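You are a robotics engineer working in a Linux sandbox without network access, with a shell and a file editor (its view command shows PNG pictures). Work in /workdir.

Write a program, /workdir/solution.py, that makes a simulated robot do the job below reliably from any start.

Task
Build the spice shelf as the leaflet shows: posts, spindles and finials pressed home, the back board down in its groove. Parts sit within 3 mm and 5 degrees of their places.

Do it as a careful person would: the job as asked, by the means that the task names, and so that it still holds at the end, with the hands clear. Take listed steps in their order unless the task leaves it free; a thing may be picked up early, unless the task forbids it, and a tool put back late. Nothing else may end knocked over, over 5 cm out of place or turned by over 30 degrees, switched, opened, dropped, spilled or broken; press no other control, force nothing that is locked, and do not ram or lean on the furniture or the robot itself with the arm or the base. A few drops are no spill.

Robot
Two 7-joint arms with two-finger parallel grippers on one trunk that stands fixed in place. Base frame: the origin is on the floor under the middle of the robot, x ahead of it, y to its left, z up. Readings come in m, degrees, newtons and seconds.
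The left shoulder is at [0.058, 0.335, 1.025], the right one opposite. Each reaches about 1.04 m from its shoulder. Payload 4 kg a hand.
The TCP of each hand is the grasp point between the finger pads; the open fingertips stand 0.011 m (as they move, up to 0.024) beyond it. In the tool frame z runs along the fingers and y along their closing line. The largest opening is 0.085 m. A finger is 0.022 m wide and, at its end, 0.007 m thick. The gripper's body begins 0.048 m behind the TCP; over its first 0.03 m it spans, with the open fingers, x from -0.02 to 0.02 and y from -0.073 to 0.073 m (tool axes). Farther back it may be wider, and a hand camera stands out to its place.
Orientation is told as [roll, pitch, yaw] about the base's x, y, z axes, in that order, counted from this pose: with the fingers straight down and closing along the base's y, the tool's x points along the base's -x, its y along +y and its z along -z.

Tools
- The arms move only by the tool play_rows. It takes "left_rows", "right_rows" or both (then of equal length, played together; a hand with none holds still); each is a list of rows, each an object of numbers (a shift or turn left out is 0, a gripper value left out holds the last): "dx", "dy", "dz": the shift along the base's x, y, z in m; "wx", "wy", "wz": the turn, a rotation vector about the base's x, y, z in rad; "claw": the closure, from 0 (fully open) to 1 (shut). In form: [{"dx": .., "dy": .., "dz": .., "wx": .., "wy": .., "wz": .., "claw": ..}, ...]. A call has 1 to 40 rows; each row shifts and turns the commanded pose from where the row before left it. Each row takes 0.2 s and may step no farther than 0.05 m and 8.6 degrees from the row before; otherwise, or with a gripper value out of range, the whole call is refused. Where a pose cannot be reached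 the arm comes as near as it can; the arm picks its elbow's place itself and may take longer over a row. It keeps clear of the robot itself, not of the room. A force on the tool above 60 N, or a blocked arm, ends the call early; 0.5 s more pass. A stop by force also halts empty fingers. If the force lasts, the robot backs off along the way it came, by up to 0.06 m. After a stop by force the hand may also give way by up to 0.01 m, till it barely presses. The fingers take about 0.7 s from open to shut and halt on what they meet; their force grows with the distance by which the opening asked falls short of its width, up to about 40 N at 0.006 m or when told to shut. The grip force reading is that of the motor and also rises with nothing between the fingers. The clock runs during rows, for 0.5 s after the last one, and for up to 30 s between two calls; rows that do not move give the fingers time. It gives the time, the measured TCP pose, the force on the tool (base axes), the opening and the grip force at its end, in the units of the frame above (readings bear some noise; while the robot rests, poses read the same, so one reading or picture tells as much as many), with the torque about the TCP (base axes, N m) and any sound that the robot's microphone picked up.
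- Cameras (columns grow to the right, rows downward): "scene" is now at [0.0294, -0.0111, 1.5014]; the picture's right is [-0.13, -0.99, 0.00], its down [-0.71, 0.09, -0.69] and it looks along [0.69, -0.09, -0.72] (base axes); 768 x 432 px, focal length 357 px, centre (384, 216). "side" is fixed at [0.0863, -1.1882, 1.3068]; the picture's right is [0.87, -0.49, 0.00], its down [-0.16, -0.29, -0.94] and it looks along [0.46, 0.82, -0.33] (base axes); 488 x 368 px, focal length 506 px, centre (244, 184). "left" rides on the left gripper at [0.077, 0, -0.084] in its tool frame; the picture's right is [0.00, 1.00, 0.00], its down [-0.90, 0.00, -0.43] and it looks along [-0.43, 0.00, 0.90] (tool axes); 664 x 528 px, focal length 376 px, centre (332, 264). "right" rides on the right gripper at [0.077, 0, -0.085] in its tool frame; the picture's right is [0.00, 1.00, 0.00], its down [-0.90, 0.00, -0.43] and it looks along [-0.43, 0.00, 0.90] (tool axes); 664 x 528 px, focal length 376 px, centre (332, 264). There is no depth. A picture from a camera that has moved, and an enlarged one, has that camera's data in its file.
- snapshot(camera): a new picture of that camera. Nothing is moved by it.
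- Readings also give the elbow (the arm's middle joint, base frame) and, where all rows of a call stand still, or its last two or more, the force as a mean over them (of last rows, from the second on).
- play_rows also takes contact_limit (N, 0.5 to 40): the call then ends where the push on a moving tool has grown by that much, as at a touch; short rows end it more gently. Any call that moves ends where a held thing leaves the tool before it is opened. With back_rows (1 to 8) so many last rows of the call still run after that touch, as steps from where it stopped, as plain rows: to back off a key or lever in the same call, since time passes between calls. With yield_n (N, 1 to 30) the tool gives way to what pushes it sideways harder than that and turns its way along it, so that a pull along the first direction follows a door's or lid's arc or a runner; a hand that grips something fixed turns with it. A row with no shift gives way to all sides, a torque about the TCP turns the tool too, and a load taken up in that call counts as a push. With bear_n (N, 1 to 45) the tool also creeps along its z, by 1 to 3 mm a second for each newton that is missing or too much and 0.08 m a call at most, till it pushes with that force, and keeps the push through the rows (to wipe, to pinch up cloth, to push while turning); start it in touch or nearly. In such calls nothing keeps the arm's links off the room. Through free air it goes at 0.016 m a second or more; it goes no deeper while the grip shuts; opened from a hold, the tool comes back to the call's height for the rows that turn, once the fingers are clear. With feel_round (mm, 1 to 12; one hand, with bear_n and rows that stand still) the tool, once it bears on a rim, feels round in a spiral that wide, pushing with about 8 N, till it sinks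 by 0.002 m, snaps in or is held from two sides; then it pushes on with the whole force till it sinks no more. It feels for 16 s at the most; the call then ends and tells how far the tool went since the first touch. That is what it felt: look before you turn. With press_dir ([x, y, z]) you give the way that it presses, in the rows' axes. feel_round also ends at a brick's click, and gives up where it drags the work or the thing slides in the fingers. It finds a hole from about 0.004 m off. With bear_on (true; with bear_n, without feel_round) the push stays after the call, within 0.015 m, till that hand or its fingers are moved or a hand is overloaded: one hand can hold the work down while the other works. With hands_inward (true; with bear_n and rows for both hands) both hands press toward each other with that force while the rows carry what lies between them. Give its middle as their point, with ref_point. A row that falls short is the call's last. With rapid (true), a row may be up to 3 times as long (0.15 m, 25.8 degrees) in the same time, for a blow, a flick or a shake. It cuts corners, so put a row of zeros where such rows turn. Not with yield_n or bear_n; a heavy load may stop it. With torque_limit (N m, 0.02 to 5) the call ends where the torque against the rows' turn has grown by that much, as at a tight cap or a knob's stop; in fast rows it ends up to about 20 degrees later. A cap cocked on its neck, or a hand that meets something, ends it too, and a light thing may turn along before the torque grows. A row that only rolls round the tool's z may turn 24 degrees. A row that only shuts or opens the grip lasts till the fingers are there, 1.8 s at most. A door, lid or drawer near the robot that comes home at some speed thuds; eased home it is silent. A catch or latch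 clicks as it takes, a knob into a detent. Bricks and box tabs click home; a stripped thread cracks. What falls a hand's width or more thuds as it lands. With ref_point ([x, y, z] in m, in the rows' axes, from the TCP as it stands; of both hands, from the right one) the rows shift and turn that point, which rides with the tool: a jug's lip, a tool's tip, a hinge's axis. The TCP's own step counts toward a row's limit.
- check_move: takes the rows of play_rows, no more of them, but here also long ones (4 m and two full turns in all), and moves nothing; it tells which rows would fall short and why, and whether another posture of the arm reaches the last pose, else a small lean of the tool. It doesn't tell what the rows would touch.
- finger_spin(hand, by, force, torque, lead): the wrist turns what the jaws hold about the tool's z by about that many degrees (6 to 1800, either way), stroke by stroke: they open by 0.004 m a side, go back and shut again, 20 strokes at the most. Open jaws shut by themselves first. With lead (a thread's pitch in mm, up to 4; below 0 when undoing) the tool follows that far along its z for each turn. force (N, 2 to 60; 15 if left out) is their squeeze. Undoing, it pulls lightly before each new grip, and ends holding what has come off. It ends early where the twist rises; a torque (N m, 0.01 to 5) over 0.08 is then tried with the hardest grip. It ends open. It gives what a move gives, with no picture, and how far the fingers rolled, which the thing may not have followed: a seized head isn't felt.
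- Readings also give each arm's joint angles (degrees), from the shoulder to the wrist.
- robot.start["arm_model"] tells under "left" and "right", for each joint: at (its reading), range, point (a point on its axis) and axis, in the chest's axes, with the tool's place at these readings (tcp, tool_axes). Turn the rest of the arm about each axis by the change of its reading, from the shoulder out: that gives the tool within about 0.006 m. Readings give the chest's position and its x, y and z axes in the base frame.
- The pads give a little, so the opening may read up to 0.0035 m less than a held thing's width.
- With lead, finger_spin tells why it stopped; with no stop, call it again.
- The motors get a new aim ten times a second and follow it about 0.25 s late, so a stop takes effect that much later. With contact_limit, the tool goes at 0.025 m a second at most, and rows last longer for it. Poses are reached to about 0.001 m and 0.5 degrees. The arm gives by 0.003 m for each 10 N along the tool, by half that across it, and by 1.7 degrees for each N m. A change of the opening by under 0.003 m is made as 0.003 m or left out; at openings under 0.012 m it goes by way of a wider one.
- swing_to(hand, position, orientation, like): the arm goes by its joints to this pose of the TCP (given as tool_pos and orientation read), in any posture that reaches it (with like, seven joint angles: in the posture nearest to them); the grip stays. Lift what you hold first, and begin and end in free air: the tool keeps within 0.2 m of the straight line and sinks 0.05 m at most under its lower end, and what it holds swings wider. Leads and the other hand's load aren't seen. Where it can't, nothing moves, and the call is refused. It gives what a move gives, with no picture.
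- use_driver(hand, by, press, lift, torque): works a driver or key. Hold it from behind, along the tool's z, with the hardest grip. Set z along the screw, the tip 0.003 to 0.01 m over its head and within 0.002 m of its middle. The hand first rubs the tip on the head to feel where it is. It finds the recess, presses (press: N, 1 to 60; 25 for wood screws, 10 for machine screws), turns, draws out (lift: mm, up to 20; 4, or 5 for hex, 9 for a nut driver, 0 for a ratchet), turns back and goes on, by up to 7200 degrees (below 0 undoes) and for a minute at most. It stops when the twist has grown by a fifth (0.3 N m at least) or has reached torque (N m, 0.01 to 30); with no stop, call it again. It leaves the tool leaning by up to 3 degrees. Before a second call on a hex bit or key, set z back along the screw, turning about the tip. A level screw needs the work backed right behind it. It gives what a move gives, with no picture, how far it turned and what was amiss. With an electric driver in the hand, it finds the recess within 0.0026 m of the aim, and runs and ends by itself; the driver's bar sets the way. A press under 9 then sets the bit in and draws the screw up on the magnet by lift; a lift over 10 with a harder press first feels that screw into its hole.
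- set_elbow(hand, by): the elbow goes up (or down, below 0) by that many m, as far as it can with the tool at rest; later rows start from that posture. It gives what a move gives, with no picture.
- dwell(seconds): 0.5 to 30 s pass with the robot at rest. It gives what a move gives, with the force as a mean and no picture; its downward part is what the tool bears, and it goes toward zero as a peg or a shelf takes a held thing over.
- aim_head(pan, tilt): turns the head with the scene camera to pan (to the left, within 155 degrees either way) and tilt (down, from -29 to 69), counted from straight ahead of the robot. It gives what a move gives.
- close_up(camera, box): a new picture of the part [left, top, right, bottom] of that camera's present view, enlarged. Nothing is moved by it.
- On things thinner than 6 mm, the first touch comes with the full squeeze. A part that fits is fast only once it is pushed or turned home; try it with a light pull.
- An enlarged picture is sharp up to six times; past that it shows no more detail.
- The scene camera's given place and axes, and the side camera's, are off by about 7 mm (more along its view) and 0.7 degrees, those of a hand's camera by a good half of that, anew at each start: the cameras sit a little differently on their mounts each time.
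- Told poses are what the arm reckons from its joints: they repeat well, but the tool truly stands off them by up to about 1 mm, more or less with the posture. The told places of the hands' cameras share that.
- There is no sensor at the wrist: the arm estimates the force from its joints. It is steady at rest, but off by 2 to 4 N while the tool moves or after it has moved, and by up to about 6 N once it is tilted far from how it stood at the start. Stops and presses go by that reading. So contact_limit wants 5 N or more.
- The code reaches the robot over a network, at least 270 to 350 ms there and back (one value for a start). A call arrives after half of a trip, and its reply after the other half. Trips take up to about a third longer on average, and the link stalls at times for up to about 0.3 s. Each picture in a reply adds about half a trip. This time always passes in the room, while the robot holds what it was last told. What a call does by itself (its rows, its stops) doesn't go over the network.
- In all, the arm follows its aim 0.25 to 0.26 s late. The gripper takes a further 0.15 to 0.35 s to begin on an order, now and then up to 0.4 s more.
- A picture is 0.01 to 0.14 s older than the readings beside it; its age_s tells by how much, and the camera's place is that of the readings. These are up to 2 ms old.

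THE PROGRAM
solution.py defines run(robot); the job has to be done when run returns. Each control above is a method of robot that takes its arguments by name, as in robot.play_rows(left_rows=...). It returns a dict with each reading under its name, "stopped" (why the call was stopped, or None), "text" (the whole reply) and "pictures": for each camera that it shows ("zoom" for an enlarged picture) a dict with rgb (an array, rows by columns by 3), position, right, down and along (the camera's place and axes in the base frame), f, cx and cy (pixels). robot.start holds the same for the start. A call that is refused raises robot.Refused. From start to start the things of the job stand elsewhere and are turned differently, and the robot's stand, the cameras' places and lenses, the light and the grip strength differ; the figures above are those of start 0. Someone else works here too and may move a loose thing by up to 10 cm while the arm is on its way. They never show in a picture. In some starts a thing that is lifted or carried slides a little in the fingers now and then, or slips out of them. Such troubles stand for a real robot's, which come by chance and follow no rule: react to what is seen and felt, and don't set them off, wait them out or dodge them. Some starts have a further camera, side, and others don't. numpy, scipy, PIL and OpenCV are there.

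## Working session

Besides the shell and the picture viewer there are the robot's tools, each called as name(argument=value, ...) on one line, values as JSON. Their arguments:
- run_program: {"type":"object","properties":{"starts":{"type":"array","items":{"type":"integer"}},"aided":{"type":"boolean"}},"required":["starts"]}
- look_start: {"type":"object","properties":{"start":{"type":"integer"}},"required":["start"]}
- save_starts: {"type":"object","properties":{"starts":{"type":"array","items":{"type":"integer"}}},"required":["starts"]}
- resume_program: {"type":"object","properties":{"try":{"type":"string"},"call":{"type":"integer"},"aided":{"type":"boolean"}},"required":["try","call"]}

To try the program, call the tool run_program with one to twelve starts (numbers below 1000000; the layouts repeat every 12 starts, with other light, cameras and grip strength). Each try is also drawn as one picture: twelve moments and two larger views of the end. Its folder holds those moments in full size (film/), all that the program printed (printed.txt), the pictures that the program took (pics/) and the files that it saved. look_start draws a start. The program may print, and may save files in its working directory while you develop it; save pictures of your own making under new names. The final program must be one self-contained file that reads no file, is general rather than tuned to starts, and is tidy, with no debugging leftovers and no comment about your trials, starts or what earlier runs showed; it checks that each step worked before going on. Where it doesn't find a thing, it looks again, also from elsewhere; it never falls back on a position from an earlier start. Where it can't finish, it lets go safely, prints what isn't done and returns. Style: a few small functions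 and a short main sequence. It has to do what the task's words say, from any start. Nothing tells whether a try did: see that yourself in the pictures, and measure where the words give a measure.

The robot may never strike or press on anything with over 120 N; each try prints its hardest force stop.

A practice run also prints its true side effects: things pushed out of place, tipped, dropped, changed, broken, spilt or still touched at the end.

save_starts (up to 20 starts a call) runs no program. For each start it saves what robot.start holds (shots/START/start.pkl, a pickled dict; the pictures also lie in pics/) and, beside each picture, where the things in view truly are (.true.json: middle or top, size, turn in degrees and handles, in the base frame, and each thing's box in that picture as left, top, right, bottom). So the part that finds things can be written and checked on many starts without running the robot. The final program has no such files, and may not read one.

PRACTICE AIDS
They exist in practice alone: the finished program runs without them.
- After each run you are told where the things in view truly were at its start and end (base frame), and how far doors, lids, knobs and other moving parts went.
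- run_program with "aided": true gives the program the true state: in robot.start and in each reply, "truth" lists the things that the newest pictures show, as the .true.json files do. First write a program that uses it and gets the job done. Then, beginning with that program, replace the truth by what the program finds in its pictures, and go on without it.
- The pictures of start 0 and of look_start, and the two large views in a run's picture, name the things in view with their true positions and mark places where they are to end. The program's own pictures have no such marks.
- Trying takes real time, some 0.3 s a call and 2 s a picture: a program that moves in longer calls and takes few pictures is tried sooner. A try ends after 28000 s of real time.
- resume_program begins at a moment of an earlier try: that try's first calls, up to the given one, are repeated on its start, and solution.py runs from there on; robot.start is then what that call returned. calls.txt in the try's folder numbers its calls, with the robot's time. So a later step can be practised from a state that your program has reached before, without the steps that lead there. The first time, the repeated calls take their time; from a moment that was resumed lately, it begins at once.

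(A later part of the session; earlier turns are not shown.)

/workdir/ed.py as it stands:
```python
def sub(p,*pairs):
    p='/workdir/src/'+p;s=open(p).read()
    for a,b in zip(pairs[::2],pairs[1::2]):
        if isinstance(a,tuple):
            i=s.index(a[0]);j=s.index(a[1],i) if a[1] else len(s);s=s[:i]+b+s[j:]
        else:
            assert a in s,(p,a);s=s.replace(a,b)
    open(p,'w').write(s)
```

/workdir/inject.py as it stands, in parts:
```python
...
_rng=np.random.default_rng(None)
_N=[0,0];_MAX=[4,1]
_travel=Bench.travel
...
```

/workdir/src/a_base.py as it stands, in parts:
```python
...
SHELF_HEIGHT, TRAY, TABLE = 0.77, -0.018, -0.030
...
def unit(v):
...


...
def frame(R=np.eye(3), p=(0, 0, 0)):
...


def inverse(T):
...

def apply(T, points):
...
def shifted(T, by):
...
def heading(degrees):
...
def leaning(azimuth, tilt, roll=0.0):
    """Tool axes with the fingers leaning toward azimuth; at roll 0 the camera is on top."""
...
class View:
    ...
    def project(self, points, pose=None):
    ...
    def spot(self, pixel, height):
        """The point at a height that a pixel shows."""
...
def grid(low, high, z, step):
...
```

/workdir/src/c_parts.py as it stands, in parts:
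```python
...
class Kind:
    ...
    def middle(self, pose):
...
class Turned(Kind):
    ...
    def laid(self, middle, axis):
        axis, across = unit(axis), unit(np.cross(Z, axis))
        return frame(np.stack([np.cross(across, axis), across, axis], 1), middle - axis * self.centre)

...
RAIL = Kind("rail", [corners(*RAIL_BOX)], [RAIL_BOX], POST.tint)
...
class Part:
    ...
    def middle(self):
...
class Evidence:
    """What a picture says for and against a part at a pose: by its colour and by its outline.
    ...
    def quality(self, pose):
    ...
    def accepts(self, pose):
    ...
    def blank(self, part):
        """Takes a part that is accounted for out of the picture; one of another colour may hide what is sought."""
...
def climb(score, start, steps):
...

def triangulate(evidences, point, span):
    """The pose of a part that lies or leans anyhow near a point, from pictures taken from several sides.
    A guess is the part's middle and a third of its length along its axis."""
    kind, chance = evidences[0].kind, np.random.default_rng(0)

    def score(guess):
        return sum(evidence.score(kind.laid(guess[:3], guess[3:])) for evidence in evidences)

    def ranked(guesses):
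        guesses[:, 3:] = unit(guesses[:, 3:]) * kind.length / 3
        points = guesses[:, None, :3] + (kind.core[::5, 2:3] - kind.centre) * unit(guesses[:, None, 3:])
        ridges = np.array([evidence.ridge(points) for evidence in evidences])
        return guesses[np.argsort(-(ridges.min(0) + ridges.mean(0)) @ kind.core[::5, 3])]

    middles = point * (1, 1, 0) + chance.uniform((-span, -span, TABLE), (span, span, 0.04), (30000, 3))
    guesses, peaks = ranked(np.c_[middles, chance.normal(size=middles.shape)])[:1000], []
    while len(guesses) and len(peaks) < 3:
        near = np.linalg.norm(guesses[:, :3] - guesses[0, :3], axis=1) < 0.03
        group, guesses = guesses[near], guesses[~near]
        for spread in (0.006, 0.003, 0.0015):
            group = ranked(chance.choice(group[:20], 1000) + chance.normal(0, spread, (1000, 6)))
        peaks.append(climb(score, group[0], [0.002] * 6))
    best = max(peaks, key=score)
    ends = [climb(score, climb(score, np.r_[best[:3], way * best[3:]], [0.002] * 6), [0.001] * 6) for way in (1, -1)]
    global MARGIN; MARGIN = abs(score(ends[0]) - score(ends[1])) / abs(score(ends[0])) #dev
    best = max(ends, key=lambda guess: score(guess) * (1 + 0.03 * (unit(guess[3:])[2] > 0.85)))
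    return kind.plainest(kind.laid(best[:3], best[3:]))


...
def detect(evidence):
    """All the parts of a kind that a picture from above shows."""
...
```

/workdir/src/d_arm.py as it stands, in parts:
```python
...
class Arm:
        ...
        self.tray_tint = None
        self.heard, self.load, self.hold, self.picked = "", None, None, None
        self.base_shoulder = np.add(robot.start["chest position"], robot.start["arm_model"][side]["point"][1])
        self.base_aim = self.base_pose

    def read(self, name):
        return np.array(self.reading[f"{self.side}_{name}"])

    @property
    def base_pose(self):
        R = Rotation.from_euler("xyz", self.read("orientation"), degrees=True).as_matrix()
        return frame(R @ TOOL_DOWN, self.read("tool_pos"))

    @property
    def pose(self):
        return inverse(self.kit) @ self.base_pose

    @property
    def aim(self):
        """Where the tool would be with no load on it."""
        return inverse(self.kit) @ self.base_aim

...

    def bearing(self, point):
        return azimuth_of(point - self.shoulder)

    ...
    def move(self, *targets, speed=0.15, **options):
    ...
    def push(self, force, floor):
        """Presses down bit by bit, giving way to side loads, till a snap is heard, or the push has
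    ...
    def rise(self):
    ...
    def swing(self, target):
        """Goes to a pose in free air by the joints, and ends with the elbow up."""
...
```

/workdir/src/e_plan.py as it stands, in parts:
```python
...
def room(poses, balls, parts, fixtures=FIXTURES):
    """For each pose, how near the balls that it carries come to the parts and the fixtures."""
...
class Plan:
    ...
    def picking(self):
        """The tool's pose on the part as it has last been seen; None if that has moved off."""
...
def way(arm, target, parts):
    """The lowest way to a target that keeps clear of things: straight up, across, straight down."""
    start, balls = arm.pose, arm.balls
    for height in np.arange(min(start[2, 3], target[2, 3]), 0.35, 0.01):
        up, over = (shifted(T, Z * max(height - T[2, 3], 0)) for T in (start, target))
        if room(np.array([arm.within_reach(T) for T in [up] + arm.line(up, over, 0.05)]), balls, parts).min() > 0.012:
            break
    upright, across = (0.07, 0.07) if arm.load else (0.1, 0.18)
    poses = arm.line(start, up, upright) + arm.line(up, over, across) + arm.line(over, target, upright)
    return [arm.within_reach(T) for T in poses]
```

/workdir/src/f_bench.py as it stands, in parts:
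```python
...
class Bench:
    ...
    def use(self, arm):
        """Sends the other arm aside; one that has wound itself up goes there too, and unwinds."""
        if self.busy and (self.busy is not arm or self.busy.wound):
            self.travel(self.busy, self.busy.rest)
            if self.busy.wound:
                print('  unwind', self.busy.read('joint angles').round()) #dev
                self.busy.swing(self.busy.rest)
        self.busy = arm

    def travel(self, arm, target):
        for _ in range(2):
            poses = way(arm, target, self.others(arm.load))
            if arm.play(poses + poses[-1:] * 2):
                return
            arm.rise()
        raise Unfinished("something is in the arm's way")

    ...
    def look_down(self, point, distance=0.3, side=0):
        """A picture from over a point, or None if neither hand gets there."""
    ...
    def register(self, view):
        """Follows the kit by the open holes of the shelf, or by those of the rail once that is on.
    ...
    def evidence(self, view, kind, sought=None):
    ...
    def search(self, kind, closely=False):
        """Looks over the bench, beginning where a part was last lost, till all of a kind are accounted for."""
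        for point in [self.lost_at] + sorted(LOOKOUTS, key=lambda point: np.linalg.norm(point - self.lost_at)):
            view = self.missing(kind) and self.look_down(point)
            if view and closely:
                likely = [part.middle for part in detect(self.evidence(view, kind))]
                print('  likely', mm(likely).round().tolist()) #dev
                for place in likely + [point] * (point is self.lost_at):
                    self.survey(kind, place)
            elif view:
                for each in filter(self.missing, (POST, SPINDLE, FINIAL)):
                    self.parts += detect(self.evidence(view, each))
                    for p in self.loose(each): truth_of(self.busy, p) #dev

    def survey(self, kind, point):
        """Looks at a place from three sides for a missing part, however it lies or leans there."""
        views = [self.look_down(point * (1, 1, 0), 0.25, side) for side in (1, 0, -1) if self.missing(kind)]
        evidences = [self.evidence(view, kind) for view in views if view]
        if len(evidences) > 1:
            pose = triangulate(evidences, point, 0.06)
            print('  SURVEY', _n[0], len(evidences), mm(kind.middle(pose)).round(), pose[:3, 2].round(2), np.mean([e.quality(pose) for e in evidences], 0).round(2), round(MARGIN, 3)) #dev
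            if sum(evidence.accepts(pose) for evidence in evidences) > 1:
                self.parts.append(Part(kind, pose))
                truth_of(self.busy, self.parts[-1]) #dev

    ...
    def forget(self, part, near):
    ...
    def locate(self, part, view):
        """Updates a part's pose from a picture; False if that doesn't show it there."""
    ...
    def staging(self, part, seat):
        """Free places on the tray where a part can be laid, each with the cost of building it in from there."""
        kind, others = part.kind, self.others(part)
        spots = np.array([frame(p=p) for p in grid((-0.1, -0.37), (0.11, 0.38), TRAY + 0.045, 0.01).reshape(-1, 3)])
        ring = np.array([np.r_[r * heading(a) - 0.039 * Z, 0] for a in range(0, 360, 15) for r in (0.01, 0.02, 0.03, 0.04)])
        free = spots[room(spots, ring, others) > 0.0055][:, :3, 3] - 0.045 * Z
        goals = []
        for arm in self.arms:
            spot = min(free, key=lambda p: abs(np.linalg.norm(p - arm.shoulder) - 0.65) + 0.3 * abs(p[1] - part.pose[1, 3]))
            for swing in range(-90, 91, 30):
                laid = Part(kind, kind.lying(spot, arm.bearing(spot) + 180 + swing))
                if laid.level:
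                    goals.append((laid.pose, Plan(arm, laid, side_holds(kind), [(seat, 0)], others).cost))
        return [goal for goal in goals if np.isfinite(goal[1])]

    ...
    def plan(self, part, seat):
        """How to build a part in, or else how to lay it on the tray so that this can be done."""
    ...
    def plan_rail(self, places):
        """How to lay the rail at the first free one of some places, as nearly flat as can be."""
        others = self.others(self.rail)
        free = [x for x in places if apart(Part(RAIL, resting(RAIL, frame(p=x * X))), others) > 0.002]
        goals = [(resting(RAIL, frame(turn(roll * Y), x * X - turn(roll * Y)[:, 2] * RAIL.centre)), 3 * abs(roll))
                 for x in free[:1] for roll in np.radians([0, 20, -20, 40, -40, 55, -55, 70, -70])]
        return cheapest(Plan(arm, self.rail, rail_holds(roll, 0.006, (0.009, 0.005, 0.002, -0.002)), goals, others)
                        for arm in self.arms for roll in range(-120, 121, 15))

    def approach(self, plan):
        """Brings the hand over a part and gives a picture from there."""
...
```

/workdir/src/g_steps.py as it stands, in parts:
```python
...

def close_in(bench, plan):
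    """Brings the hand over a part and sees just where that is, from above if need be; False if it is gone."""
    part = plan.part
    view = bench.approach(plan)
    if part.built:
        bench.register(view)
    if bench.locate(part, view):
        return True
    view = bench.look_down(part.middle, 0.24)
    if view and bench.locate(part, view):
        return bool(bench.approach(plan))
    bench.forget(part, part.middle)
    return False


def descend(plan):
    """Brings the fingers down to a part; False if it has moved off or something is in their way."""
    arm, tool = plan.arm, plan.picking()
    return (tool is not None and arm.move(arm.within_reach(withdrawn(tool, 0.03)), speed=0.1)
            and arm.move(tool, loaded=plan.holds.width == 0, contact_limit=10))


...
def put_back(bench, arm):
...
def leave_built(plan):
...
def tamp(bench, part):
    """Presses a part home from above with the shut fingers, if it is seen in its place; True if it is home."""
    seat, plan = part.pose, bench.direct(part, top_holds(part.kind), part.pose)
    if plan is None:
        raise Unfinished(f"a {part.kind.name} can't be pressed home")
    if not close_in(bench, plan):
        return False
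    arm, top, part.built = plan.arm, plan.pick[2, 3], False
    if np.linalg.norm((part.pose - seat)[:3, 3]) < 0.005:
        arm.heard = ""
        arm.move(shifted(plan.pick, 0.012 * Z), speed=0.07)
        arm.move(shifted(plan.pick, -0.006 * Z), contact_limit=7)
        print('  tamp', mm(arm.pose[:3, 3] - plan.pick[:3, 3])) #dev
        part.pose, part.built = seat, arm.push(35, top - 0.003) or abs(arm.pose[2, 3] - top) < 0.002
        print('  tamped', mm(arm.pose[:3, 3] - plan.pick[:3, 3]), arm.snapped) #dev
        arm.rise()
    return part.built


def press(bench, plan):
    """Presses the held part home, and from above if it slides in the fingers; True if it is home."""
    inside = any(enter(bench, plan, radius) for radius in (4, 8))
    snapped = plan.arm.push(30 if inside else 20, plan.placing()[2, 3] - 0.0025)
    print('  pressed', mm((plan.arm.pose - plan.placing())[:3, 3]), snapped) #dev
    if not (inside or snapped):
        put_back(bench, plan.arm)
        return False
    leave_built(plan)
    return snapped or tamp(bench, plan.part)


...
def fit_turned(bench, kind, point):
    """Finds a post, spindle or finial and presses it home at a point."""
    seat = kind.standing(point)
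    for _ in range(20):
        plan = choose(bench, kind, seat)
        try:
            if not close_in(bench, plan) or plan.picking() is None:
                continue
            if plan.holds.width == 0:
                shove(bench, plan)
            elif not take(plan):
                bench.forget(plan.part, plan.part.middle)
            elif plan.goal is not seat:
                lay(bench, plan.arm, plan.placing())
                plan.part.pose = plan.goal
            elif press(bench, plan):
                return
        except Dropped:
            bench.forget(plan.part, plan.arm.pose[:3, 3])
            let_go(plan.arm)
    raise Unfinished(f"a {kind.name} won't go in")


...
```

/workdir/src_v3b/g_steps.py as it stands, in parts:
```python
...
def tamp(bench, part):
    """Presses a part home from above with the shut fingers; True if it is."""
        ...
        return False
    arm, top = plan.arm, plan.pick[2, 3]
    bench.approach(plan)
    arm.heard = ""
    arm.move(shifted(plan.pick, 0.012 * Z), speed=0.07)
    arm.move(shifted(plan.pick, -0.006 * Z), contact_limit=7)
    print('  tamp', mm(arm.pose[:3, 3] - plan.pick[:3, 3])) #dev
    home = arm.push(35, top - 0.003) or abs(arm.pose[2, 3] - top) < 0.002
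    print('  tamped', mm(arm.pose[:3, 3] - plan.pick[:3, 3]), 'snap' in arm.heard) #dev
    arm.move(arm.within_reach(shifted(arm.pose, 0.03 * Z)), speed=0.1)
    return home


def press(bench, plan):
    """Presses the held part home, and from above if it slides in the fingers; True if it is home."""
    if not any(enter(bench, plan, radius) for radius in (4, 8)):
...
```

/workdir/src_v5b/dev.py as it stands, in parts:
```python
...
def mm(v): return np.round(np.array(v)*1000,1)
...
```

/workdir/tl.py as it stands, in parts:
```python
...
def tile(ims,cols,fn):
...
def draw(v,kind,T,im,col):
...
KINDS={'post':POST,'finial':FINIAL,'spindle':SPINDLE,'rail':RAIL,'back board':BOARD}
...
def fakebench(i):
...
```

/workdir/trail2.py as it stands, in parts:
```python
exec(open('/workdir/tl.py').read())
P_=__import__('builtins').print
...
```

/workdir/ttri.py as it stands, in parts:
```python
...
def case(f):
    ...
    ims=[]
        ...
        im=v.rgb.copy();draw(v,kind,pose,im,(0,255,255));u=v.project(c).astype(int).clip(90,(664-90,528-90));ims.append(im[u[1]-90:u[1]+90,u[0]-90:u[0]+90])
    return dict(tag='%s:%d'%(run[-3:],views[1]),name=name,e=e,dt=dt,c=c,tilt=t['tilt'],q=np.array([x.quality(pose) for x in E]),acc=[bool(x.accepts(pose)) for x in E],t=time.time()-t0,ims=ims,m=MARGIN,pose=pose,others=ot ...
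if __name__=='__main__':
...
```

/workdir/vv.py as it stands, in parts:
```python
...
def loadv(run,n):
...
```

```bash
cd /workdir && python3 - <<'E'
import sys;sys.path.insert(0,'/workdir')
from ed import sub
sub('f_bench.py','3 * abs(roll))','8 * roll ** 2)')
E
python3 trail2.py | cut -c1-120
cat > tsur.py <<'E'
# re-runs recorded surveys offline
exec(open('/workdir/vv.py').read().split("if __name__")[0])
import re
P_=__import__('builtins').print
print=lambda *a,**k:None
def case(a):
    run,n,name=a;kind=KINDS[name]
    V=[loadv(run,m) for m in (n-2,n-1,n)]
    c0=V[1].spot(V[1].centre,0)
    T=[(apply(inverse(v.kit),t['centre']),t) for v in V[1:] for t in v.T if name in t['name']]
    c,t=min(T,key=lambda c:np.linalg.norm(c[0]-c0))
    E=[Evidence(v,kind) for v in V]
    pose=triangulate(E,c0,.06)
    ims=[]
    for v,e in zip(V,E):
        im=v.rgb.copy();draw(v,kind,pose,im,(0,255,255));u=v.project(c).astype(int).clip(90,(664-90,528-90));w=np.s_[u[1]-90:u[1]+90,u[0]-90:u[0]+90];ims+=[im[w],127+127*e.votes[w]]
    P_(run[-3:],n,mm(c).round(),t['tilt'],mm(apply(pose,Z*kind.length/2)-c).round(),np.array([e.quality(pose) for e in E]).round(2).tolist())
    return ims
if __name__=='__main__':
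    C=[(a.split(':')[0],int(n),sys.argv[1]) for a in sys.argv[2:] for n in a.split(':')[1].split(',')]
    tile(sum(map(case,C),[]),6,'/workdir/pics/vv.png')
E
python3 tsur.py post 022_start500:12,15 022_start509:31,34
```

```text
-79 -6 40 relay l 6.6 w20 y0 slant -20 goal 20 1.2 | relay l 7.2 w20 y-2 slant -20 goal 20 1.1
-79 -6 -40 relay l 5.3 w22 y0 slant -25 goal -20 1.2 | relay l 5.4 w22 y0 slant -25 goal -20 1.2
-82 -8 90 relay l 13.1 w17 y0 slant -15 goal 55 1.1 | relay l 13.9 w17 y-2 slant -15 goal 55 1.1
-82 -8 -90 relay r 15.5 w17 y0 slant 15 goal -70 1.2 | relay l 15.5 w17 y0 slant -15 goal -70 1.1
-78 -8 90 relay l 13.3 w17 y0 slant -15 goal 55 1.1 | relay l 13.9 w17 y-2 slant -15 goal 55 1.1
-75 -8 90 relay l 15.0 w17 y-20 slant -15 goal 55 1.2 | relay l 16.0 w17 y-20 slant -15 goal 55 1.1
-110 4 90 relay l 6.6 w12 y0 slant 0 goal 40 1.4 | relay l 6.9 w12 y-1 slant 0 goal 40 1.2
-167 -24 0 relay l 4.5 w20 y0 slant 0 goal 0 1.2 | relay l 4.5 w20 y0 slant 0 goal 0 1.2
-110 0 0 direct r 0.8 w20 y-0 slant 0 goal 0 0.0 | direct l 0.7 w20 y0 slant 0 goal 0 0.0
500 12 [  47. -322.    4.] 90 [ 35. -14. -12.] [[0.6299999952316284, 0.38999998569488525], [0.8799999952316284, 0.4399999976158142], [0.6000000238418579, 0.4099999964237213]]
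500 15 [  47. -322.    4.] 90 [ 35. -14. -12.] [[0.6000000238418579, 0.36000001430511475], [0.8399999737739563, 0.4300000071525574], [0.6299999952316284, 0.4000000059604645]]
509 31 [   5. -145.   11.] 90 [ 9. 17. -1.] [[0.6700000166893005, 0.1899999976158142], [0.7799999713897705, 0.25], [0.800000011920929, 0.2199999988079071]]
509 34 [   5. -145.   11.] 90 [-2.  2. -1.] [[0.8399999737739563, 0.27000001072883606], [0.8799999952316284, 0.25999999046325684], [0.8199999928474426, 0.2800000011920929]]
```

View /workdir/pics/vv.png

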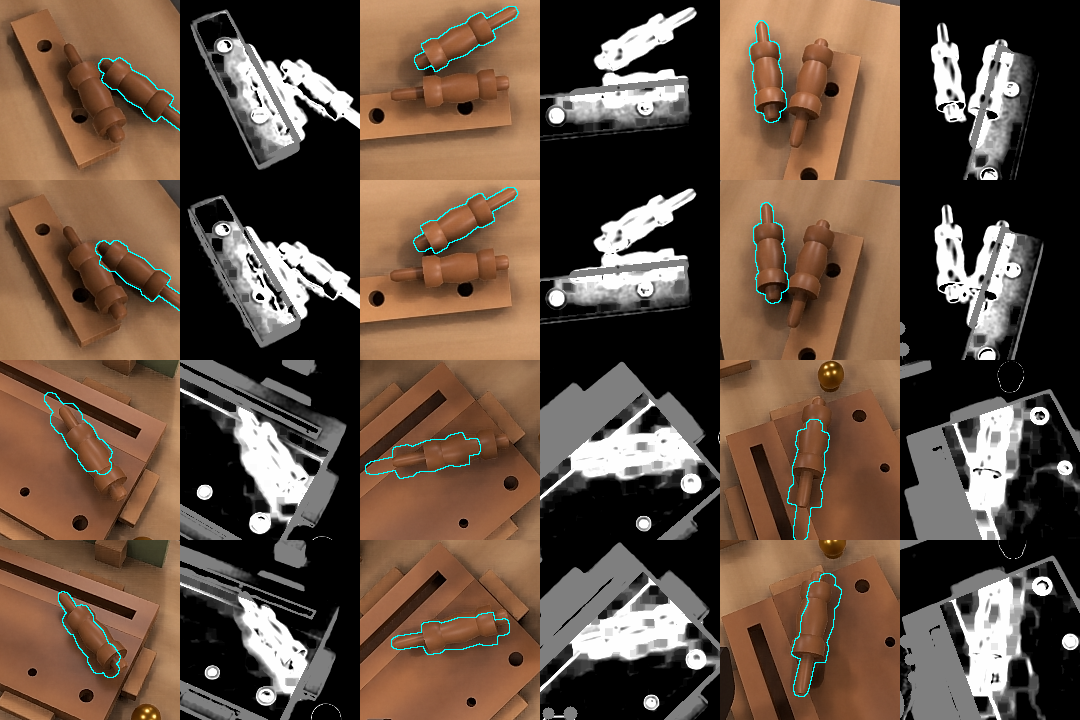

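```bash
cd /workdir && python3 - <<'E'
import sys;sys.path.insert(0,'/workdir')
from ed import sub
sub('c_parts.py','def triangulate(evidences, point, span):','def triangulate(evidences, point, span, hints=()):',
 '''    best = max(peaks, key=score)
''','''    peaks += [climb(score, np.r_[hint.middle, hint.pose[:3, 2] * kind.length / 3], [0.002] * 6) for hint in hints]
    best = max(peaks, key=score)
''')
s=open('/workdir/ttri.py').read()
s=s.replace("    return dict(tag=","""    q=np.array([x.quality(pose) for x in E]);acc=[bool(x.accepts(pose)) for x in E];mg=MARGIN
    for x in E: x.blank(Part(kind,pose))
    p2=triangulate(E,c,.06);q2=np.mean([x.quality(p2) for x in E],0);a2=sum(bool(x.accepts(p2)) for x in E)
    return dict(q2=q2,a2=a2,d2=np.linalg.norm(kind.middle(p2)-c),tag=""").replace("q=np.array([x.quality(pose) for x in E]),acc=[bool(x.accepts(pose)) for x in E],","q=q,acc=acc,").replace('m=MARGIN','m=mg')
s+="""
    for k in ('post','spindle'):
        P_(k,'true low',sorted([tuple(r['q'].mean(0).round(2).tolist()) for r in good if r['name']==k],key=lambda q:q[1])[:5])
        P_(k,'spurious',[(r['tag'],*r['q2'].round(2).tolist(),r['a2']) for r in sorted(R,key=lambda r:-r['q2']@(1,3)) if r['name']==k][:9])
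"""
open('/workdir/ttri.py','w').write(s)
E
time python3 ttri.py 021 | sed 's/np.float[0-9]*//g'
```

```text
47 of 50 rms [0.5 0.7 0.8] mean [ 0.1 -0.1  0.4] tilt 1.0 time 5.3 minq [0.52 0.34]
401:54 spindle [-42. 277.  16.] t 0 err [2. 1. 0.] 0 [0.51 0.22] 0
406:42 post [-95. 164.  -8.] t 90 err [-30. -37.  14.] 0 [0.43 0.13] 0
406:48 post [-96. 167.  -8.] t 90 err [-27. -30.  14.] 0 [0.44 0.12] 0
margins [('401:54', (0.002)), ('406:42', (0.025)), ('406:48', (0.033)), ('401:86', (0.062)), ('403:51', (0.071)), ('410:25', (0.074)), ('403:19', (0.081)), ('411:48', (0.092))] 0.1341589887518617
post true low [(0.8999999761581421, 0.4300000071525574), (0.8899999856948853, 0.4399999976158142), (0.8799999952316284, 0.46000000834465027), (0.9200000166893005, 0.4699999988079071), (0.9200000166893005, 0.4699999988079071)]
post spurious [('406:42', 0.6800000071525574, 0.30000001192092896, 3), ('406:48', 0.6499999761581421, 0.30000001192092896, 3), ('408:15', 0.17000000178813934, 0.1599999964237213, 0), ('407:13', -0.1599999964237213, 0.20000000298023224, 0), ('406:12', 0.03999999910593033, 0.14000000059604645, 0), ('405:27', -0.07000000029802322, 0.11999999731779099, 0), ('405:39', -0.10999999940395355, 0.12999999523162842, 0), ('411:18', -0.10999999940395355, 0.12999999523162842, 0), ('405:21', -0.05000000074505806, 0.09000000357627869, 0)]
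spindle true low [(0.6399999856948853, 0.3400000035762787), (0.8799999952316284, 0.3499999940395355), (0.6399999856948853, 0.36000001430511475), (0.5199999809265137, 0.3700000047683716), (0.6800000071525574, 0.38999998569488525)]
spindle spurious [('404:50', 0.7599999904632568, 0.38999998569488525, 3), ('404:74', 0.6399999856948853, 0.4099999964237213, 3), ('409:33', -0.009999999776482582, 0.23000000417232513, 0), ('403:19', 0.0, 0.2199999988079071, 0), ('402:21', 0.0, 0.2199999988079071, 0), ('406:70', -0.019999999552965164, 0.2199999988079071, 0), ('411:41', 0.0, 0.20999999344348907, 0), ('401:78', 0.0, 0.20999999344348907, 0), ('401:54', 0.23000000417232513, 0.12999999523162842, 0)]
real	2m15.700s
user	4m22.256s
sys	0m2.035s
```

```bash
cd /workdir && python3 - <<'E'
import sys;sys.path.insert(0,'/workdir')
from ed import sub
sub('c_parts.py','''    best = max(peaks, key=score)
''','''    best = max(peaks, key=lambda guess: mean_quality(evidences, kind.laid(guess[:3], guess[3:])) @ (1, 3))
''','''def triangulate(''','''def mean_quality(evidences, pose):
    return np.mean([evidence.quality(pose) for evidence in evidences], 0)


def triangulate(''','''from pictures taken from several sides.
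    A guess is the part's middle and a third of its length along its axis."""''','''from pictures taken from several sides; hints
    are parts as one picture has shown them. A guess is the part's middle and a third of its length along its axis."""''')
sub('f_bench.py','''                likely = [part.middle for part in detect(self.evidence(view, kind))]
                print('  likely', mm(likely).round().tolist()) #dev
                for place in likely + [point] * (point is self.lost_at):
                    self.survey(kind, place)
''','''                hints = detect(self.evidence(view, kind))
                print('  likely', mm([h.middle for h in hints]).round().astype(int).tolist()) #dev
                for hint in hints:
                    self.survey(kind, hint.middle, [hint])
                if point is self.lost_at:
                    self.survey(kind, point)
''','def survey(self, kind, point):','def survey(self, kind, point, hints=()):','triangulate(evidences, point, 0.06)','triangulate(evidences, point, 0.06, hints)',
 'if sum(evidence.accepts(pose) for evidence in evidences) > 1:','if (mean_quality(evidences, pose) > (0.45, 0.2)).all():')
sub('g_steps.py','''        put_back(bench, plan.arm)
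        return False
    leave_built(plan)
    return snapped''','''        put_back(bench, plan.arm)
        bench.forget(plan.part, plan.part.middle)
        return False
    leave_built(plan)
    return snapped''')
E
sed -i 's/sum(r\[.acc.\])<2/not (r["q"].mean(0)>(.45,.2)).all()/' ttri.py; python3 ttri.py 021 | head -4 | cut -c1-150; sed -i 's/_MAX=\[4,1\]/_MAX=[2,2]/' inject.py; ./build.sh inject.py
```

```text
48 of 50 rms [0.6 0.7 0.8] mean [ 0.2 -0.1  0.4] tilt 1.0 time 5.5 minq [0.51 0.22]
405:21 post [-81. -18.  -8.] t 90 err [  2. -15.  10.] -80 [0.61 0.18] 0
406:48 post [-96. 167.  -8.] t 90 err [  3. -12.   0.] 0 [0.49 0.18] 0
margins [('401:54', np.float64(0.003)), ('405:21', np.float64(0.013)), ('401:86', np.float64(0.062)), ('403:51', np.float64(0.071)), ('410:25', np.flo
```

run_program(starts=[510,511,512,513], aided=true)

```text
start 510: the program ran to its end; ended at 851 s after 377 calls; force stops 0; side effects: none; picture: runs/023_start510/film.png
truly, at the start (base frame, m): gallery rail middle [0.605, 0.02, 0.77], turned -90.0 degrees; arched back board middle [0.825, 0.02, 0.796], turned -90.0 degrees; turned spindle middle [0.675, 0.39, 0.786], turned -90.0 degrees; turned spindle middle [0.675, 0.344, 0.786], turned -90.0 degrees; turned spindle middle [0.675, 0.298, 0.786], turned -90.0 degrees; turned spindle middle [0.675, 0.252, 0.786], turned -90.0 degrees; turned spindle middle [0.75, 0.367, 0.786], turned -90.0 degrees; turned spindle middle [0.75, 0.321, 0.786], turned -90.0 degrees; turned spindle middle [0.75, 0.275, 0.786], turned -90.0 degrees; corner post middle [0.84, -0.182, 0.762], turned -32.0 degrees; brass finial middle [0.584, -0.2, 0.763], turned -177.0 degrees; corner post middle [0.761, -0.362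, 0.762], turned 52.0 degrees; brass finial middle [0.622, -0.21, 0.763], turned 71.0 degrees; lettered mug middle [0.44, 1.045, 0.978], turned -38.0 degrees; oak shelf board middle [0.715, 0.02, 0.761], turned -90.0 degrees; shelf kit board middle [0.715, 0.02, 0.756], turned -90.0 degrees
truly, at the end (base frame, m): gallery rail middle [0.678, 0.019, 0.821], turned -90.0 degrees; arched back board middle [0.825, 0.02, 0.796], turned -90.0 degrees; turned spindle middle [0.678, 0.1, 0.793], turned -162.0 degrees; turned spindle middle [0.678, 0.02, 0.793], turned -159.0 degrees; turned spindle middle [0.678, -0.06, 0.793], turned -160.0 degrees; turned spindle middle [0.678, -0.1, 0.793], turned -45.0 degrees; turned spindle middle [0.678, 0.14, 0.793], turned -160.0 degrees; turned spindle middle [0.678, 0.06, 0.793], turned -160.0 degrees; turned spindle middle [0.678, -0.02, 0.793], turned -160.0 degrees; corner post middle [0.678, 0.182, 0.799], turned -155.0 degrees; brass finial middle [0.678, 0.182, 0.839], turned -113.0 degrees; corner post middle [0.678, -0.142, 0.799], turned 125.0 degrees; brass finial middle [0.678, -0.142, 0.839], turned 80.0 degrees

start 511: the program crashed; ended at 226 s after 98 calls; force stops 0; side effects: none; picture: runs/023_start511/film.png
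truly, at the start (base frame, m): gallery rail middle [0.52, 0.406, 0.77], turned -45.0 degrees; arched back board middle [0.675, 0.562, 0.796], turned -45.0 degrees; turned spindle middle [0.308, 0.718, 0.786], turned -45.0 degrees; turned spindle middle [0.34, 0.685, 0.786], turned -45.0 degrees; turned spindle middle [0.373, 0.653, 0.786], turned -45.0 degrees; turned spindle middle [0.405, 0.62, 0.786], turned -45.0 degrees; turned spindle middle [0.377, 0.754, 0.786], turned -45.0 degrees; turned spindle middle [0.41, 0.722, 0.786], turned -45.0 degrees; turned spindle middle [0.442, 0.689, 0.786], turned -45.0 degrees; corner post middle [0.845, 0.38, 0.762], turned -149.0 degrees; brass finial middle [0.695, 0.269, 0.763], turned 133.0 degrees; corner post middle [0.926, 0.263, 0.762], turned -149.0 degrees; brass finial middle [0.691, 0.21, 0.763], turned -1.0 degrees; oak shelf board middle [0.598, 0.484, 0.761], turned -45.0 degrees; shelf kit board middle [0.598, 0.484, 0.756], turned -45.0 degrees; spice shelf leaflet middle [0.828, 0.658, 0.873], turned -38.0 degrees
truly, at the end (base frame, m): gallery rail middle [0.52, 0.406, 0.77], turned -45.0 degrees; arched back board middle [0.675, 0.562, 0.796], turned -45.0 degrees; turned spindle middle [0.308, 0.718, 0.786], turned -45.0 degrees; turned spindle middle [0.34, 0.685, 0.786], turned -45.0 degrees; turned spindle middle [0.373, 0.653, 0.786], turned -76.0 degrees; turned spindle middle [0.656, 0.373, 0.793], turned -62.0 degrees; turned spindle middle [0.377, 0.754, 0.786], turned -45.0 degrees; turned spindle middle [0.41, 0.722, 0.786], turned -45.0 degrees; turned spindle middle [0.442, 0.689, 0.786], turned -45.0 degrees; corner post middle [0.457, 0.572, 0.799], turned -174.0 degrees; brass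 finial middle [0.695, 0.269, 0.763], turned 133.0 degrees; corner post middle [0.686, 0.343, 0.799], turned -148.0 degrees; brass finial middle [0.691, 0.21, 0.763], turned -1.0 degrees; shelf kit board middle [0.598, 0.484, 0.756], turned -45.0 degrees; oak shelf board middle [0.598, 0.485, 0.761], turned -45.0 degrees
ution.py", line 1205, in survey
    pose = triangulate(evidences, point, 0.06, hints)
  File "solution.py", line 541, in triangulate
    peaks += [climb(score, np.r_[hint.middle, hint.pose[:3, 2] * kind.length / 3], [0.002] * 6) for hint in hints]
              ~~~~~^^^^^^^^^^^^^^^^^^^^^^^^^^^^^^^^^^^^^^^^^^^^^^^^^^^^^^^^^^^^^^^^^^^^^^^^^^^^
  File "solution.py", line 493, in climb
    start = minimize(lambda v: -score(v), start, method="Nelder-Mead",
            ~~~~~~~~^^^^^^^^^^^^^^^^^^^^^^^^^^^^^^^^^^^^^^^^^^^^^^^^^^
                     options={"initial_simplex": simplex, "maxfev": 15 * len(steps)}).x
                     ^^^^^^^^^^^^^^^^^^^^^^^^^^^^^^^^^^^^^^^^^^^^^^^^^^^^^^^^^^^^^^^^
    res = _minimize_neldermead(fun, x0, args, callback, bounds=bounds,
                               **options)
    fsim[k] = func(sim[k])
              ~~~~^^^^^^^^
    fx = function(np.copy(x), *(wrapper_args + args))
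  File "solution.py", line 493, in <lambda>
    start = minimize(lambda v: -score(v), start, method="Nelder-Mead",
                                ~~~~~^^^
  File "solution.py", line 525, in score
    return sum(evidence.score(kind.laid(guess[:3], guess[3:])) for evidence in evidences)
  File "solution.py", line 525, in <genexpr>
    return sum(evidence.score(kind.laid(guess[:3], guess[3:])) for evidence in evidences)
               ~~~~~~~~~~~~~~^^^^^^^^^^^^^^^^^^^^^^^^^^^^^^^^^
  File "solution.py", line 446, in score
    return self.terms(pose)[0] @ (1, weight)
           ~~~~~~~~~~^^^^^^
  File "solution.py", line 437, in terms
    window, mask = self.outline(pose)
                   ~~~~~~~~~~~~^^^^^^
  File "solution.py", line 433, in outline
    return covered(self.view, apply(pose, self.kind.solids))
  File "solution.py", line 391, in covered
    mask = cv2.resize(fine, tuple((high - low).tolist()), interpolation=cv2.INTER_AREA)
cv2.error: OpenCV(4.12.0) /io/opencv/modules/imgproc/src/resize.cpp:4208: error: (-215:Assertion failed) !ssize.empty() in function 'resize'

start 512: the program ran to its end; ended at 938 s after 408 calls; force stops 0; side effects: none; picture: runs/023_start512/film.png
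truly, at the start (base frame, m): gallery rail middle [0.605, -0.08, 0.77], turned -90.0 degrees; arched back board middle [0.825, -0.08, 0.796], turned -90.0 degrees; turned spindle middle [0.675, 0.29, 0.786], turned -90.0 degrees; turned spindle middle [0.675, 0.244, 0.786], turned -90.0 degrees; turned spindle middle [0.675, 0.198, 0.786], turned -90.0 degrees; turned spindle middle [0.675, 0.152, 0.786], turned -90.0 degrees; turned spindle middle [0.75, 0.267, 0.786], turned -90.0 degrees; turned spindle middle [0.75, 0.221, 0.786], turned -90.0 degrees; turned spindle middle [0.75, 0.175, 0.786], turned -90.0 degrees; corner post middle [0.84, -0.38, 0.762], turned 162.0 degrees; brass finial middle [0.597, -0.281, 0.763], turned -70.0 degrees; corner post middle [0.807, -0.411, 0.762], turned -127.0 degrees; brass finial middle [0.705, -0.315, 0.763], turned -178.0 degrees; oak shelf board middle [0.715, -0.08, 0.761], turned -90.0 degrees; shelf kit board middle [0.715, -0.08, 0.756], turned -90.0 degrees
truly, at the end (base frame, m): gallery rail middle [0.679, -0.081, 0.821], turned -90.0 degrees; arched back board middle [0.825, -0.08, 0.796], turned -90.0 degrees; turned spindle middle [0.678, -0.001, 0.793], turned -130.0 degrees; turned spindle middle [0.678, -0.081, 0.793], turned -161.0 degrees; turned spindle middle [0.678, -0.161, 0.793], turned -152.0 degrees; turned spindle middle [0.678, -0.201, 0.793], turned -169.0 degrees; turned spindle middle [0.678, 0.039, 0.793], turned -148.0 degrees; turned spindle middle [0.678, -0.041, 0.793], turned -160.0 degrees; turned spindle middle [0.678, -0.121, 0.793], turned 156.0 degrees; corner post middle [0.678, 0.081, 0.799], turned -101.0 degrees; brass finial middle [0.678, 0.081, 0.839], turned -38.0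 degrees; corner post middle [0.678, -0.243, 0.799], turned -110.0 degrees; brass finial middle [0.678, -0.243, 0.839], turned -172.0 degrees; lettered mug middle [0.44, 0.945, 0.978], turned -38.0 degrees; water bottle middle [0.581, 0.964, 1.046], turned 20.0 degrees

start 513: the program crashed; ended at 707 s after 286 calls; force stops 0; side effects: none; picture: runs/023_start513/film.png
truly, at the start (base frame, m): gallery rail middle [0.605, -0.03, 0.77], turned -90.0 degrees; arched back board middle [0.825, -0.03, 0.796], turned -90.0 degrees; turned spindle middle [0.675, 0.34, 0.786], turned -90.0 degrees; turned spindle middle [0.675, 0.294, 0.786], turned -90.0 degrees; turned spindle middle [0.675, 0.248, 0.786], turned -90.0 degrees; turned spindle middle [0.675, 0.202, 0.786], turned -90.0 degrees; turned spindle middle [0.75, 0.317, 0.786], turned -90.0 degrees; turned spindle middle [0.75, 0.271, 0.786], turned -90.0 degrees; turned spindle middle [0.75, 0.225, 0.786], turned -90.0 degrees; corner post middle [0.815, -0.225, 0.762], turned 169.0 degrees; brass finial middle [0.521, -0.019, 0.75], turned -111.0 degrees; corner post middle [0.782, -0.35, 0.762], turned -146.0 degrees; brass finial middle [0.67, -0.36, 0.763], turned -90.0 degrees; oak shelf board middle [0.715, -0.03, 0.761], turned -90.0 degrees; shelf kit board middle [0.715, -0.03, 0.756], turned -90.0 degrees
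truly, at the end (base frame, m): gallery rail middle [0.606, -0.03, 0.77], turned -89.0 degrees; arched back board middle [0.825, -0.03, 0.796], turned -90.0 degrees; turned spindle middle [0.675, 0.34, 0.786], turned -90.0 degrees; turned spindle middle [0.678, -0.03, 0.793], turned -160.0 degrees; turned spindle middle [0.678, -0.11, 0.793], turned -149.0 degrees; turned spindle middle [0.678, -0.15, 0.794], turned -168.0 degrees; turned spindle middle [0.75, 0.317, 0.786], turned -90.0 degrees; turned spindle middle [0.75, 0.271, 0.786], turned -77.0 degrees; turned spindle middle [0.678, -0.07, 0.793], turned -160.0 degrees; corner post middle [0.678, 0.132, 0.799], turned -65.0 degrees; brass finial middle [0.521, -0.019, 0.75], turned -111.0 degrees; corner post middle [1.046, -0.303, 0.75], turned 177.0 degrees; brass finial middle [0.67, -0.36, 0.763], turned -90.0 degrees; shelf kit board middle [0.715, -0.03, 0.756], turned -90.0 degrees; oak shelf board middle [0.716, -0.03, 0.761], turned -90.0 degrees; spice shelf leaflet middle [0.995, 0.03, 0.873], turned -85.0 degrees
ution.py", line 1205, in survey
    pose = triangulate(evidences, point, 0.06, hints)
  File "solution.py", line 541, in triangulate
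    peaks += [climb(score, np.r_[hint.middle, hint.pose[:3, 2] * kind.length / 3], [0.002] * 6) for hint in hints]
              ~~~~~^^^^^^^^^^^^^^^^^^^^^^^^^^^^^^^^^^^^^^^^^^^^^^^^^^^^^^^^^^^^^^^^^^^^^^^^^^^^
  File "solution.py", line 493, in climb
    start = minimize(lambda v: -score(v), start, method="Nelder-Mead",
            ~~~~~~~~^^^^^^^^^^^^^^^^^^^^^^^^^^^^^^^^^^^^^^^^^^^^^^^^^^
                     options={"initial_simplex": simplex, "maxfev": 15 * len(steps)}).x
                     ^^^^^^^^^^^^^^^^^^^^^^^^^^^^^^^^^^^^^^^^^^^^^^^^^^^^^^^^^^^^^^^^
    res = _minimize_neldermead(fun, x0, args, callback, bounds=bounds,
                               **options)
    fsim[k] = func(sim[k])
              ~~~~^^^^^^^^
    fx = function(np.copy(x), *(wrapper_args + args))
  File "solution.py", line 493, in <lambda>
    start = minimize(lambda v: -score(v), start, method="Nelder-Mead",
                                ~~~~~^^^
  File "solution.py", line 525, in score
    return sum(evidence.score(kind.laid(guess[:3], guess[3:])) for evidence in evidences)
  File "solution.py", line 525, in <genexpr>
    return sum(evidence.score(kind.laid(guess[:3], guess[3:])) for evidence in evidences)
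               ~~~~~~~~~~~~~~^^^^^^^^^^^^^^^^^^^^^^^^^^^^^^^^^
  File "solution.py", line 446, in score
    return self.terms(pose)[0] @ (1, weight)
           ~~~~~~~~~~^^^^^^
  File "solution.py", line 437, in terms
    window, mask = self.outline(pose)
                   ~~~~~~~~~~~~^^^^^^
  File "solution.py", line 433, in outline
    return covered(self.view, apply(pose, self.kind.solids))
  File "solution.py", line 391, in covered
    mask = cv2.resize(fine, tuple((high - low).tolist()), interpolation=cv2.INTER_AREA)
cv2.error: OpenCV(4.12.0) /io/opencv/modules/imgproc/src/resize.cpp:4208: error: (-215:Assertion failed) !ssize.empty() in function 'resize'
```

```bash
cd /workdir; python3 - <<'E'
import sys;sys.path.insert(0,'/workdir')
from ed import sub
sub('c_parts.py','unit(np.cross(Z, axis))\n','unit(np.cross(Z, axis) + 1e-9 * Y)\n')
E
cat > ev.sh <<'E'
#!/bin/bash
# eventful lines of the runs of one batch
for d in runs/$1_start${2:-*}; do echo "== ${d##*start}"; ./lg.sh $d | sed 's/holes 0;//g; s/DROP t [^;]*;/DROP;/g; s/array//g' | grep -E 'INJECT|DROP|SURVEY|stroke|SEEN|RAIL|DRAG|RESULT|Stopped|unwind|stopped|reach|False|tamp|pop' | cut -c1-${3:-360}; done
E
chmod +x ev.sh; ./ev.sh 023 '*' 520
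```

```text
== 510
pr relay 7.9 [40 -373 -8] [0.99 0.16 0];INJECT post [-71 -402 17] 17 16;DROP;likely [[-61, -373, -8]];follow [-0 1.8] 0.0;follow [0.2 -1.7] 0.0;SURVEY 17 3 [-61 -374 -8] [0.14 0.99 0] [0.85 0.44] 0.243
sl 1.5 [-40 232 16];unwind [-83 32 -76 84 30 88 -28];INJECT spindle [-68 -16 84] 26 37;DROP;likely [[-66, -36, -11]];SURVEY 26 3 [-66 -36 -11] [-0.07 -1 0] [0.96 0.54] 0.088
rl 0.8 [-110 0 0];INJECT rail [-50 0 78] 11 13;DROP;RAIL 53 [-81.7 0 -8] [0 90 -0] [(([-83., 2., -9]), 90)]
rr relay 13.1 [-82 0 -8] [1 -0 0];INJECT rail [-113 0 27] 9 9;DROP;RAIL 57 [-78.7 0 -6.9] [0 62 0] [(([-78., 1., -5]), 59)]
rr relay 8.8 [-79 0 -7] [0.88 -0 0.48];RAIL 61 [-119.4 2 0] [-0 -0 0] [(([-118., 2., 1]), 0)];holes 0
rr 0.9 [-119 2 0];pressed [-0.3 0 0] False
== 511
sl 0.6 [-40 278 16];INJECT spindle [-41 278 73] 7 37;DROP;likely [[-40, 278, 16]];holes 0
== 512
pr relay 8.1 [126 -305 -8] [-0.12 0.99 0];INJECT post [-86 -393 25] 19 20;DROP;likely [[-88, -362, -8]];SURVEY 12 3 [-88 -363 -8] [0.17 0.98 0] [0.83 0.45] 0.257
pr 3.2 [-88 -363 -8] [0.17 0.98 0];INJECT post [-107 -173 31] 20 40;DROP;likely [[-68, -172, -5]];SURVEY 18 3 [-68 -172 -5] [0.06 0.99 0.13] [0.66 0.42] 0.231
pr relay 7.2 [82 -329 -8] [0.39 -0.92 0];unwind [-82 31 -75 84 -150 -88 153]
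sl 1.4 [35 255 16];DROP;likely [[35, 148, 7]];SURVEY 39 3 [35 148 7] [0.81 -0.58 0] [0.96 0.57] 0.129
sl 0.9 [-40 324 16];unwind [-83 32 -77 84 31 89 -28];touch [0.1 -0.3 6.6];SNAP
rl 1.1 [-110 0 0];INJECT rail [-38 1 80] 15 13;DROP;RAIL 61 [-81.2 -0 -6.5] [-0 58 -0] [(([-82., -2., -6]), 57)]
rl relay 8.3 [-81 -0 -6] [0.85 0 0.53];INJECT rail [-111 0 25] 8 7;DROP;RAIL 65 [-76.7 -2 -7.2] [-0 -37 -0] [(([-78., -2., -7]), 142)]
rl 5.4 [-77 -2 -7] [-0.61 0 0.8];RAIL 69 [-106.7 -2 0] [0 0 -0] [(([-108., -0., 0]), 180)];holes 0
rl 1.1 [-107 -1 0];pressed [-0.1 -0.2 -0.2] False
== 513
pr 3.2 [-61 -229 -8] [-0.12 0.99 0];touch [0.2 0.7 7];feel r t 146.0 p [-52.6 150 36] F [2 0.1 0.1] w 18.9 [-0.0007, -0.0005, -0.0063] stopped in row 10 : sank;SNAP
pr relay 7.7 [66 -315 -8] [0.09 -1 0];shift [2.7 0.1 0];shift [2.7 0.1 0];INJECT post [31 -261 23] 6 16;DROP;likely [];SURVEY 21 3 [44 -325 -28] [0.19 0.19 -0.96] [-0.45 0.17] 0.049;likely [];likely [];likely [];likely [];likely [];likely [];likely [];likely [];likely [];;RESULT fail the corner posts no post can be found
sr 1.2 [-40 232 16];INJECT spindle [-60 80 84] 19 40;DROP;likely [[-28, 138, 7]];unwind [-84 34 -80 84 33 90 -30];SURVEY 48 3 [-28 138 7] [0.82 0.57 0] [0.9 0.56] 0.144
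sl 5.4 [-100 190 -11] [-0.3 -0.95 0];SEEN 50 spindle False [-100 189 -11] err [7 -8 -8] 25;SEEN 51 spindle True [-107 197 -11] err [-0 -1 -8] 25
sl 6.1 [-107 197 -11] [-0.55 -0.83 0];SEEN 53 spindle False [-107 197 -11] err [-0 -1 -8] 25;SEEN 54 spindle True [-107 196 -11] err [1 -1 -8] 25
sl 6.1 [-106 197 -11] [-0.54 -0.84 0];touch [-0.4 0.1 7.4];feel l t 506.5 p [-55.2 -104.5 24.7] F [-1.5 -1.3 1.8] w 12.4 [-0.0014, 0.0025, -0.0074] stopped in row 10 : sank;pressed [-2.4 2.8 -5] False
sr 0.6 [-38 -120 22];unwind [-6 17 42 86 169 -82 -166];;RESULT fail the spindles it found no way there; nothing moved
sl 0.9 [-40 278 16];unwind [-5 17 44 86 168 -82 -166];SNAP
sl 0.7 [35 301 16];DROP;likely [[34, 301, 16]];holes 0
```

```bash
cd /workdir && grep -A1 unwind runs/023_start512/log.txt | grep swing | sed 's/.*q //'; python3 - <<'E'
import sys;sys.path.insert(0,'/workdir')
from ed import sub
sub('d_arm.py','''    def bearing(self''','''    @property
    def outstretched(self):
        """A pose high over the table with the wrist nearly straight, so that it can turn over on the spot."""
        return inverse(self.kit) @ frame(leaning(0, 55), (0.68, 0.35 * self.sign, SHELF_HEIGHT + 0.42))

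    def bearing(self''')
sub('e_plan.py','''    for height in np.arange(min(start[2, 3], target[2, 3]), 0.35, 0.01):''','''    for height in min(start[2, 3], target[2, 3]) + np.arange(0, 0.3, 0.01):''')
sub('f_bench.py',('''        """Sends the other arm aside;''','    def travel'),
'''        """Sends the other arm aside, and unwinds this one if need be."""
        if self.busy not in (None, arm):
            self.travel(self.busy, self.busy.rest)
        self.busy = arm
        if arm and arm.wound:
            print('  unwind', arm.read('joint angles').round()) #dev
            self.travel(arm, arm.outstretched)
            with contextlib.suppress(arm.robot.Refused):
                arm.swing(arm.outstretched)
            print('  unwound', arm.read('joint angles').round()) #dev

''',
 ('''        spots = np.array([frame(p=p) for p in grid''','''        goals = []
        for arm in self.arms:
            spot'''),
'''        spots = np.array([frame(p=p) for p in grid((-0.1, -0.37), (0.11, 0.38), TRAY, 0.01).reshape(-1, 3)])
        ring = np.array([np.r_[r * heading(a) + 0.008 * Z, 0] for a in range(0, 360, 15) for r in (0.01, 0.02, 0.03, 0.04)])
        free = spots[room(spots, ring, others) > 0.0065][:, :3, 3]
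''')
sub('g_steps.py',('def close_in','def descend'),
'''def close_in(bench, plan):
    """Brings the hand over a part and sees just where that is, from above if need be; False if it has moved off."""
    part, view = plan.part, bench.approach(plan)
    found = bench.locate(part, bench.register(view) if part.built else view)
    if not found and (view := bench.look_down(part.middle, 0.24)):
        found = bench.locate(part, view) and plan.picking() is not None and bench.approach(plan)
    if found and plan.picking() is not None:
        return True
    bench.forget(part, part.middle)
    return False


''',' or plan.picking() is None:\n                continue',':\n                continue',
 ('''    arm, top, part.built = plan.arm''','def press'),
'''    arm, top = plan.arm, plan.pick[2, 3]
    arm.move(shifted(plan.pick, 0.012 * Z), speed=0.07)
    arm.heard = ""
    arm.move(shifted(plan.pick, -0.006 * Z), contact_limit=7)
    print('  tamp', mm(arm.pose[:3, 3] - plan.pick[:3, 3])) #dev
    part.pose, home = seat, arm.push(35, top - 0.003) or abs(arm.pose[2, 3] - top) < 0.002
    print('  tamped', mm(arm.pose[:3, 3] - plan.pick[:3, 3]), arm.snapped) #dev
    arm.rise()
    if not home:
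        bench.forget(part, part.middle)
    return home


''')
E
cat > tstage.py <<'E'
exec(open('/workdir/tl.py').read())
P_=__import__('builtins').print
b=fakebench(0);others=b.parts
spots = np.array([frame(p=p) for p in grid((-0.1, -0.37), (0.11, 0.38), TRAY, 0.01).reshape(-1, 3)])
ring = np.array([np.r_[r * heading(a) + 0.008 * Z, 0] for a in range(0, 360, 15) for r in (0.01, 0.02, 0.03, 0.04)])
for i in range(12):
    b=fakebench(i);f=mm(spots[room(spots, ring, b.parts) > 0.0065][:, :2, 3]).astype(int)
    P_(i,len(f),[(int(((f[:,0]*sx>0)&(f[:,1]*sy>0)).sum())) for sx in(-1,1) for sy in (-1,1)],end=' | ')
E
python3 tstage.py; grep -h -A1 'PLAN.*relay' runs/020*/log.txt | grep -o 'place p\[[^]]*\]' | tr '\n' ' '
```

```text
[-42  14  -5  86   1  80   1]
[-41  15  -5  85   1  80   1]
0 44 [28, 0, 0, 16] | 1 33 [17, 0, 0, 16] | 2 38 [11, 0, 11, 16] | 3 35 [18, 0, 1, 16] | 4 39 [19, 0, 4, 16] | 5 33 [16, 0, 1, 16] | 6 42 [18, 0, 8, 16] | 7 29 [13, 0, 0, 16] | 8 39 [21, 0, 2, 16] | 9 33 [17, 0, 0, 16] | 10 26 [10, 0, 0, 16] | 11 35 [12, 0, 7, 16] | place p[ -90 -318   10] place p[ -90 -318   10] place p[ -89 -338   10] place p[ -71 -221   11] place p[-107 -199    0] place p[ -94 -193    3] place p[ -71 -377   10] place p[ -80 -291   11] place p[ -69 -361   11] place p[ -69 -364   11] place p[ -80 -299    8] place p[-101  204    7] place p[-102  201    4] place p[ -80 -307   10] place p[ -93 -298    3] place p[-112 -301   10] place p[100 239   8] place p[ -82 -281   13] place p[ -65 -365    0] place p[ -65 -365    0] place p[ -85 -304    1] place p[ -80 -298   10] place p[ -80 -294   11] place p[ -66 -224    0] place p[ -64 -234    0] place p[-100  199   10] place p[ -88 -224   10] place p[ -69 -358   10] place p[ -69 -361   11] place p[ -69 -361   11] 
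```

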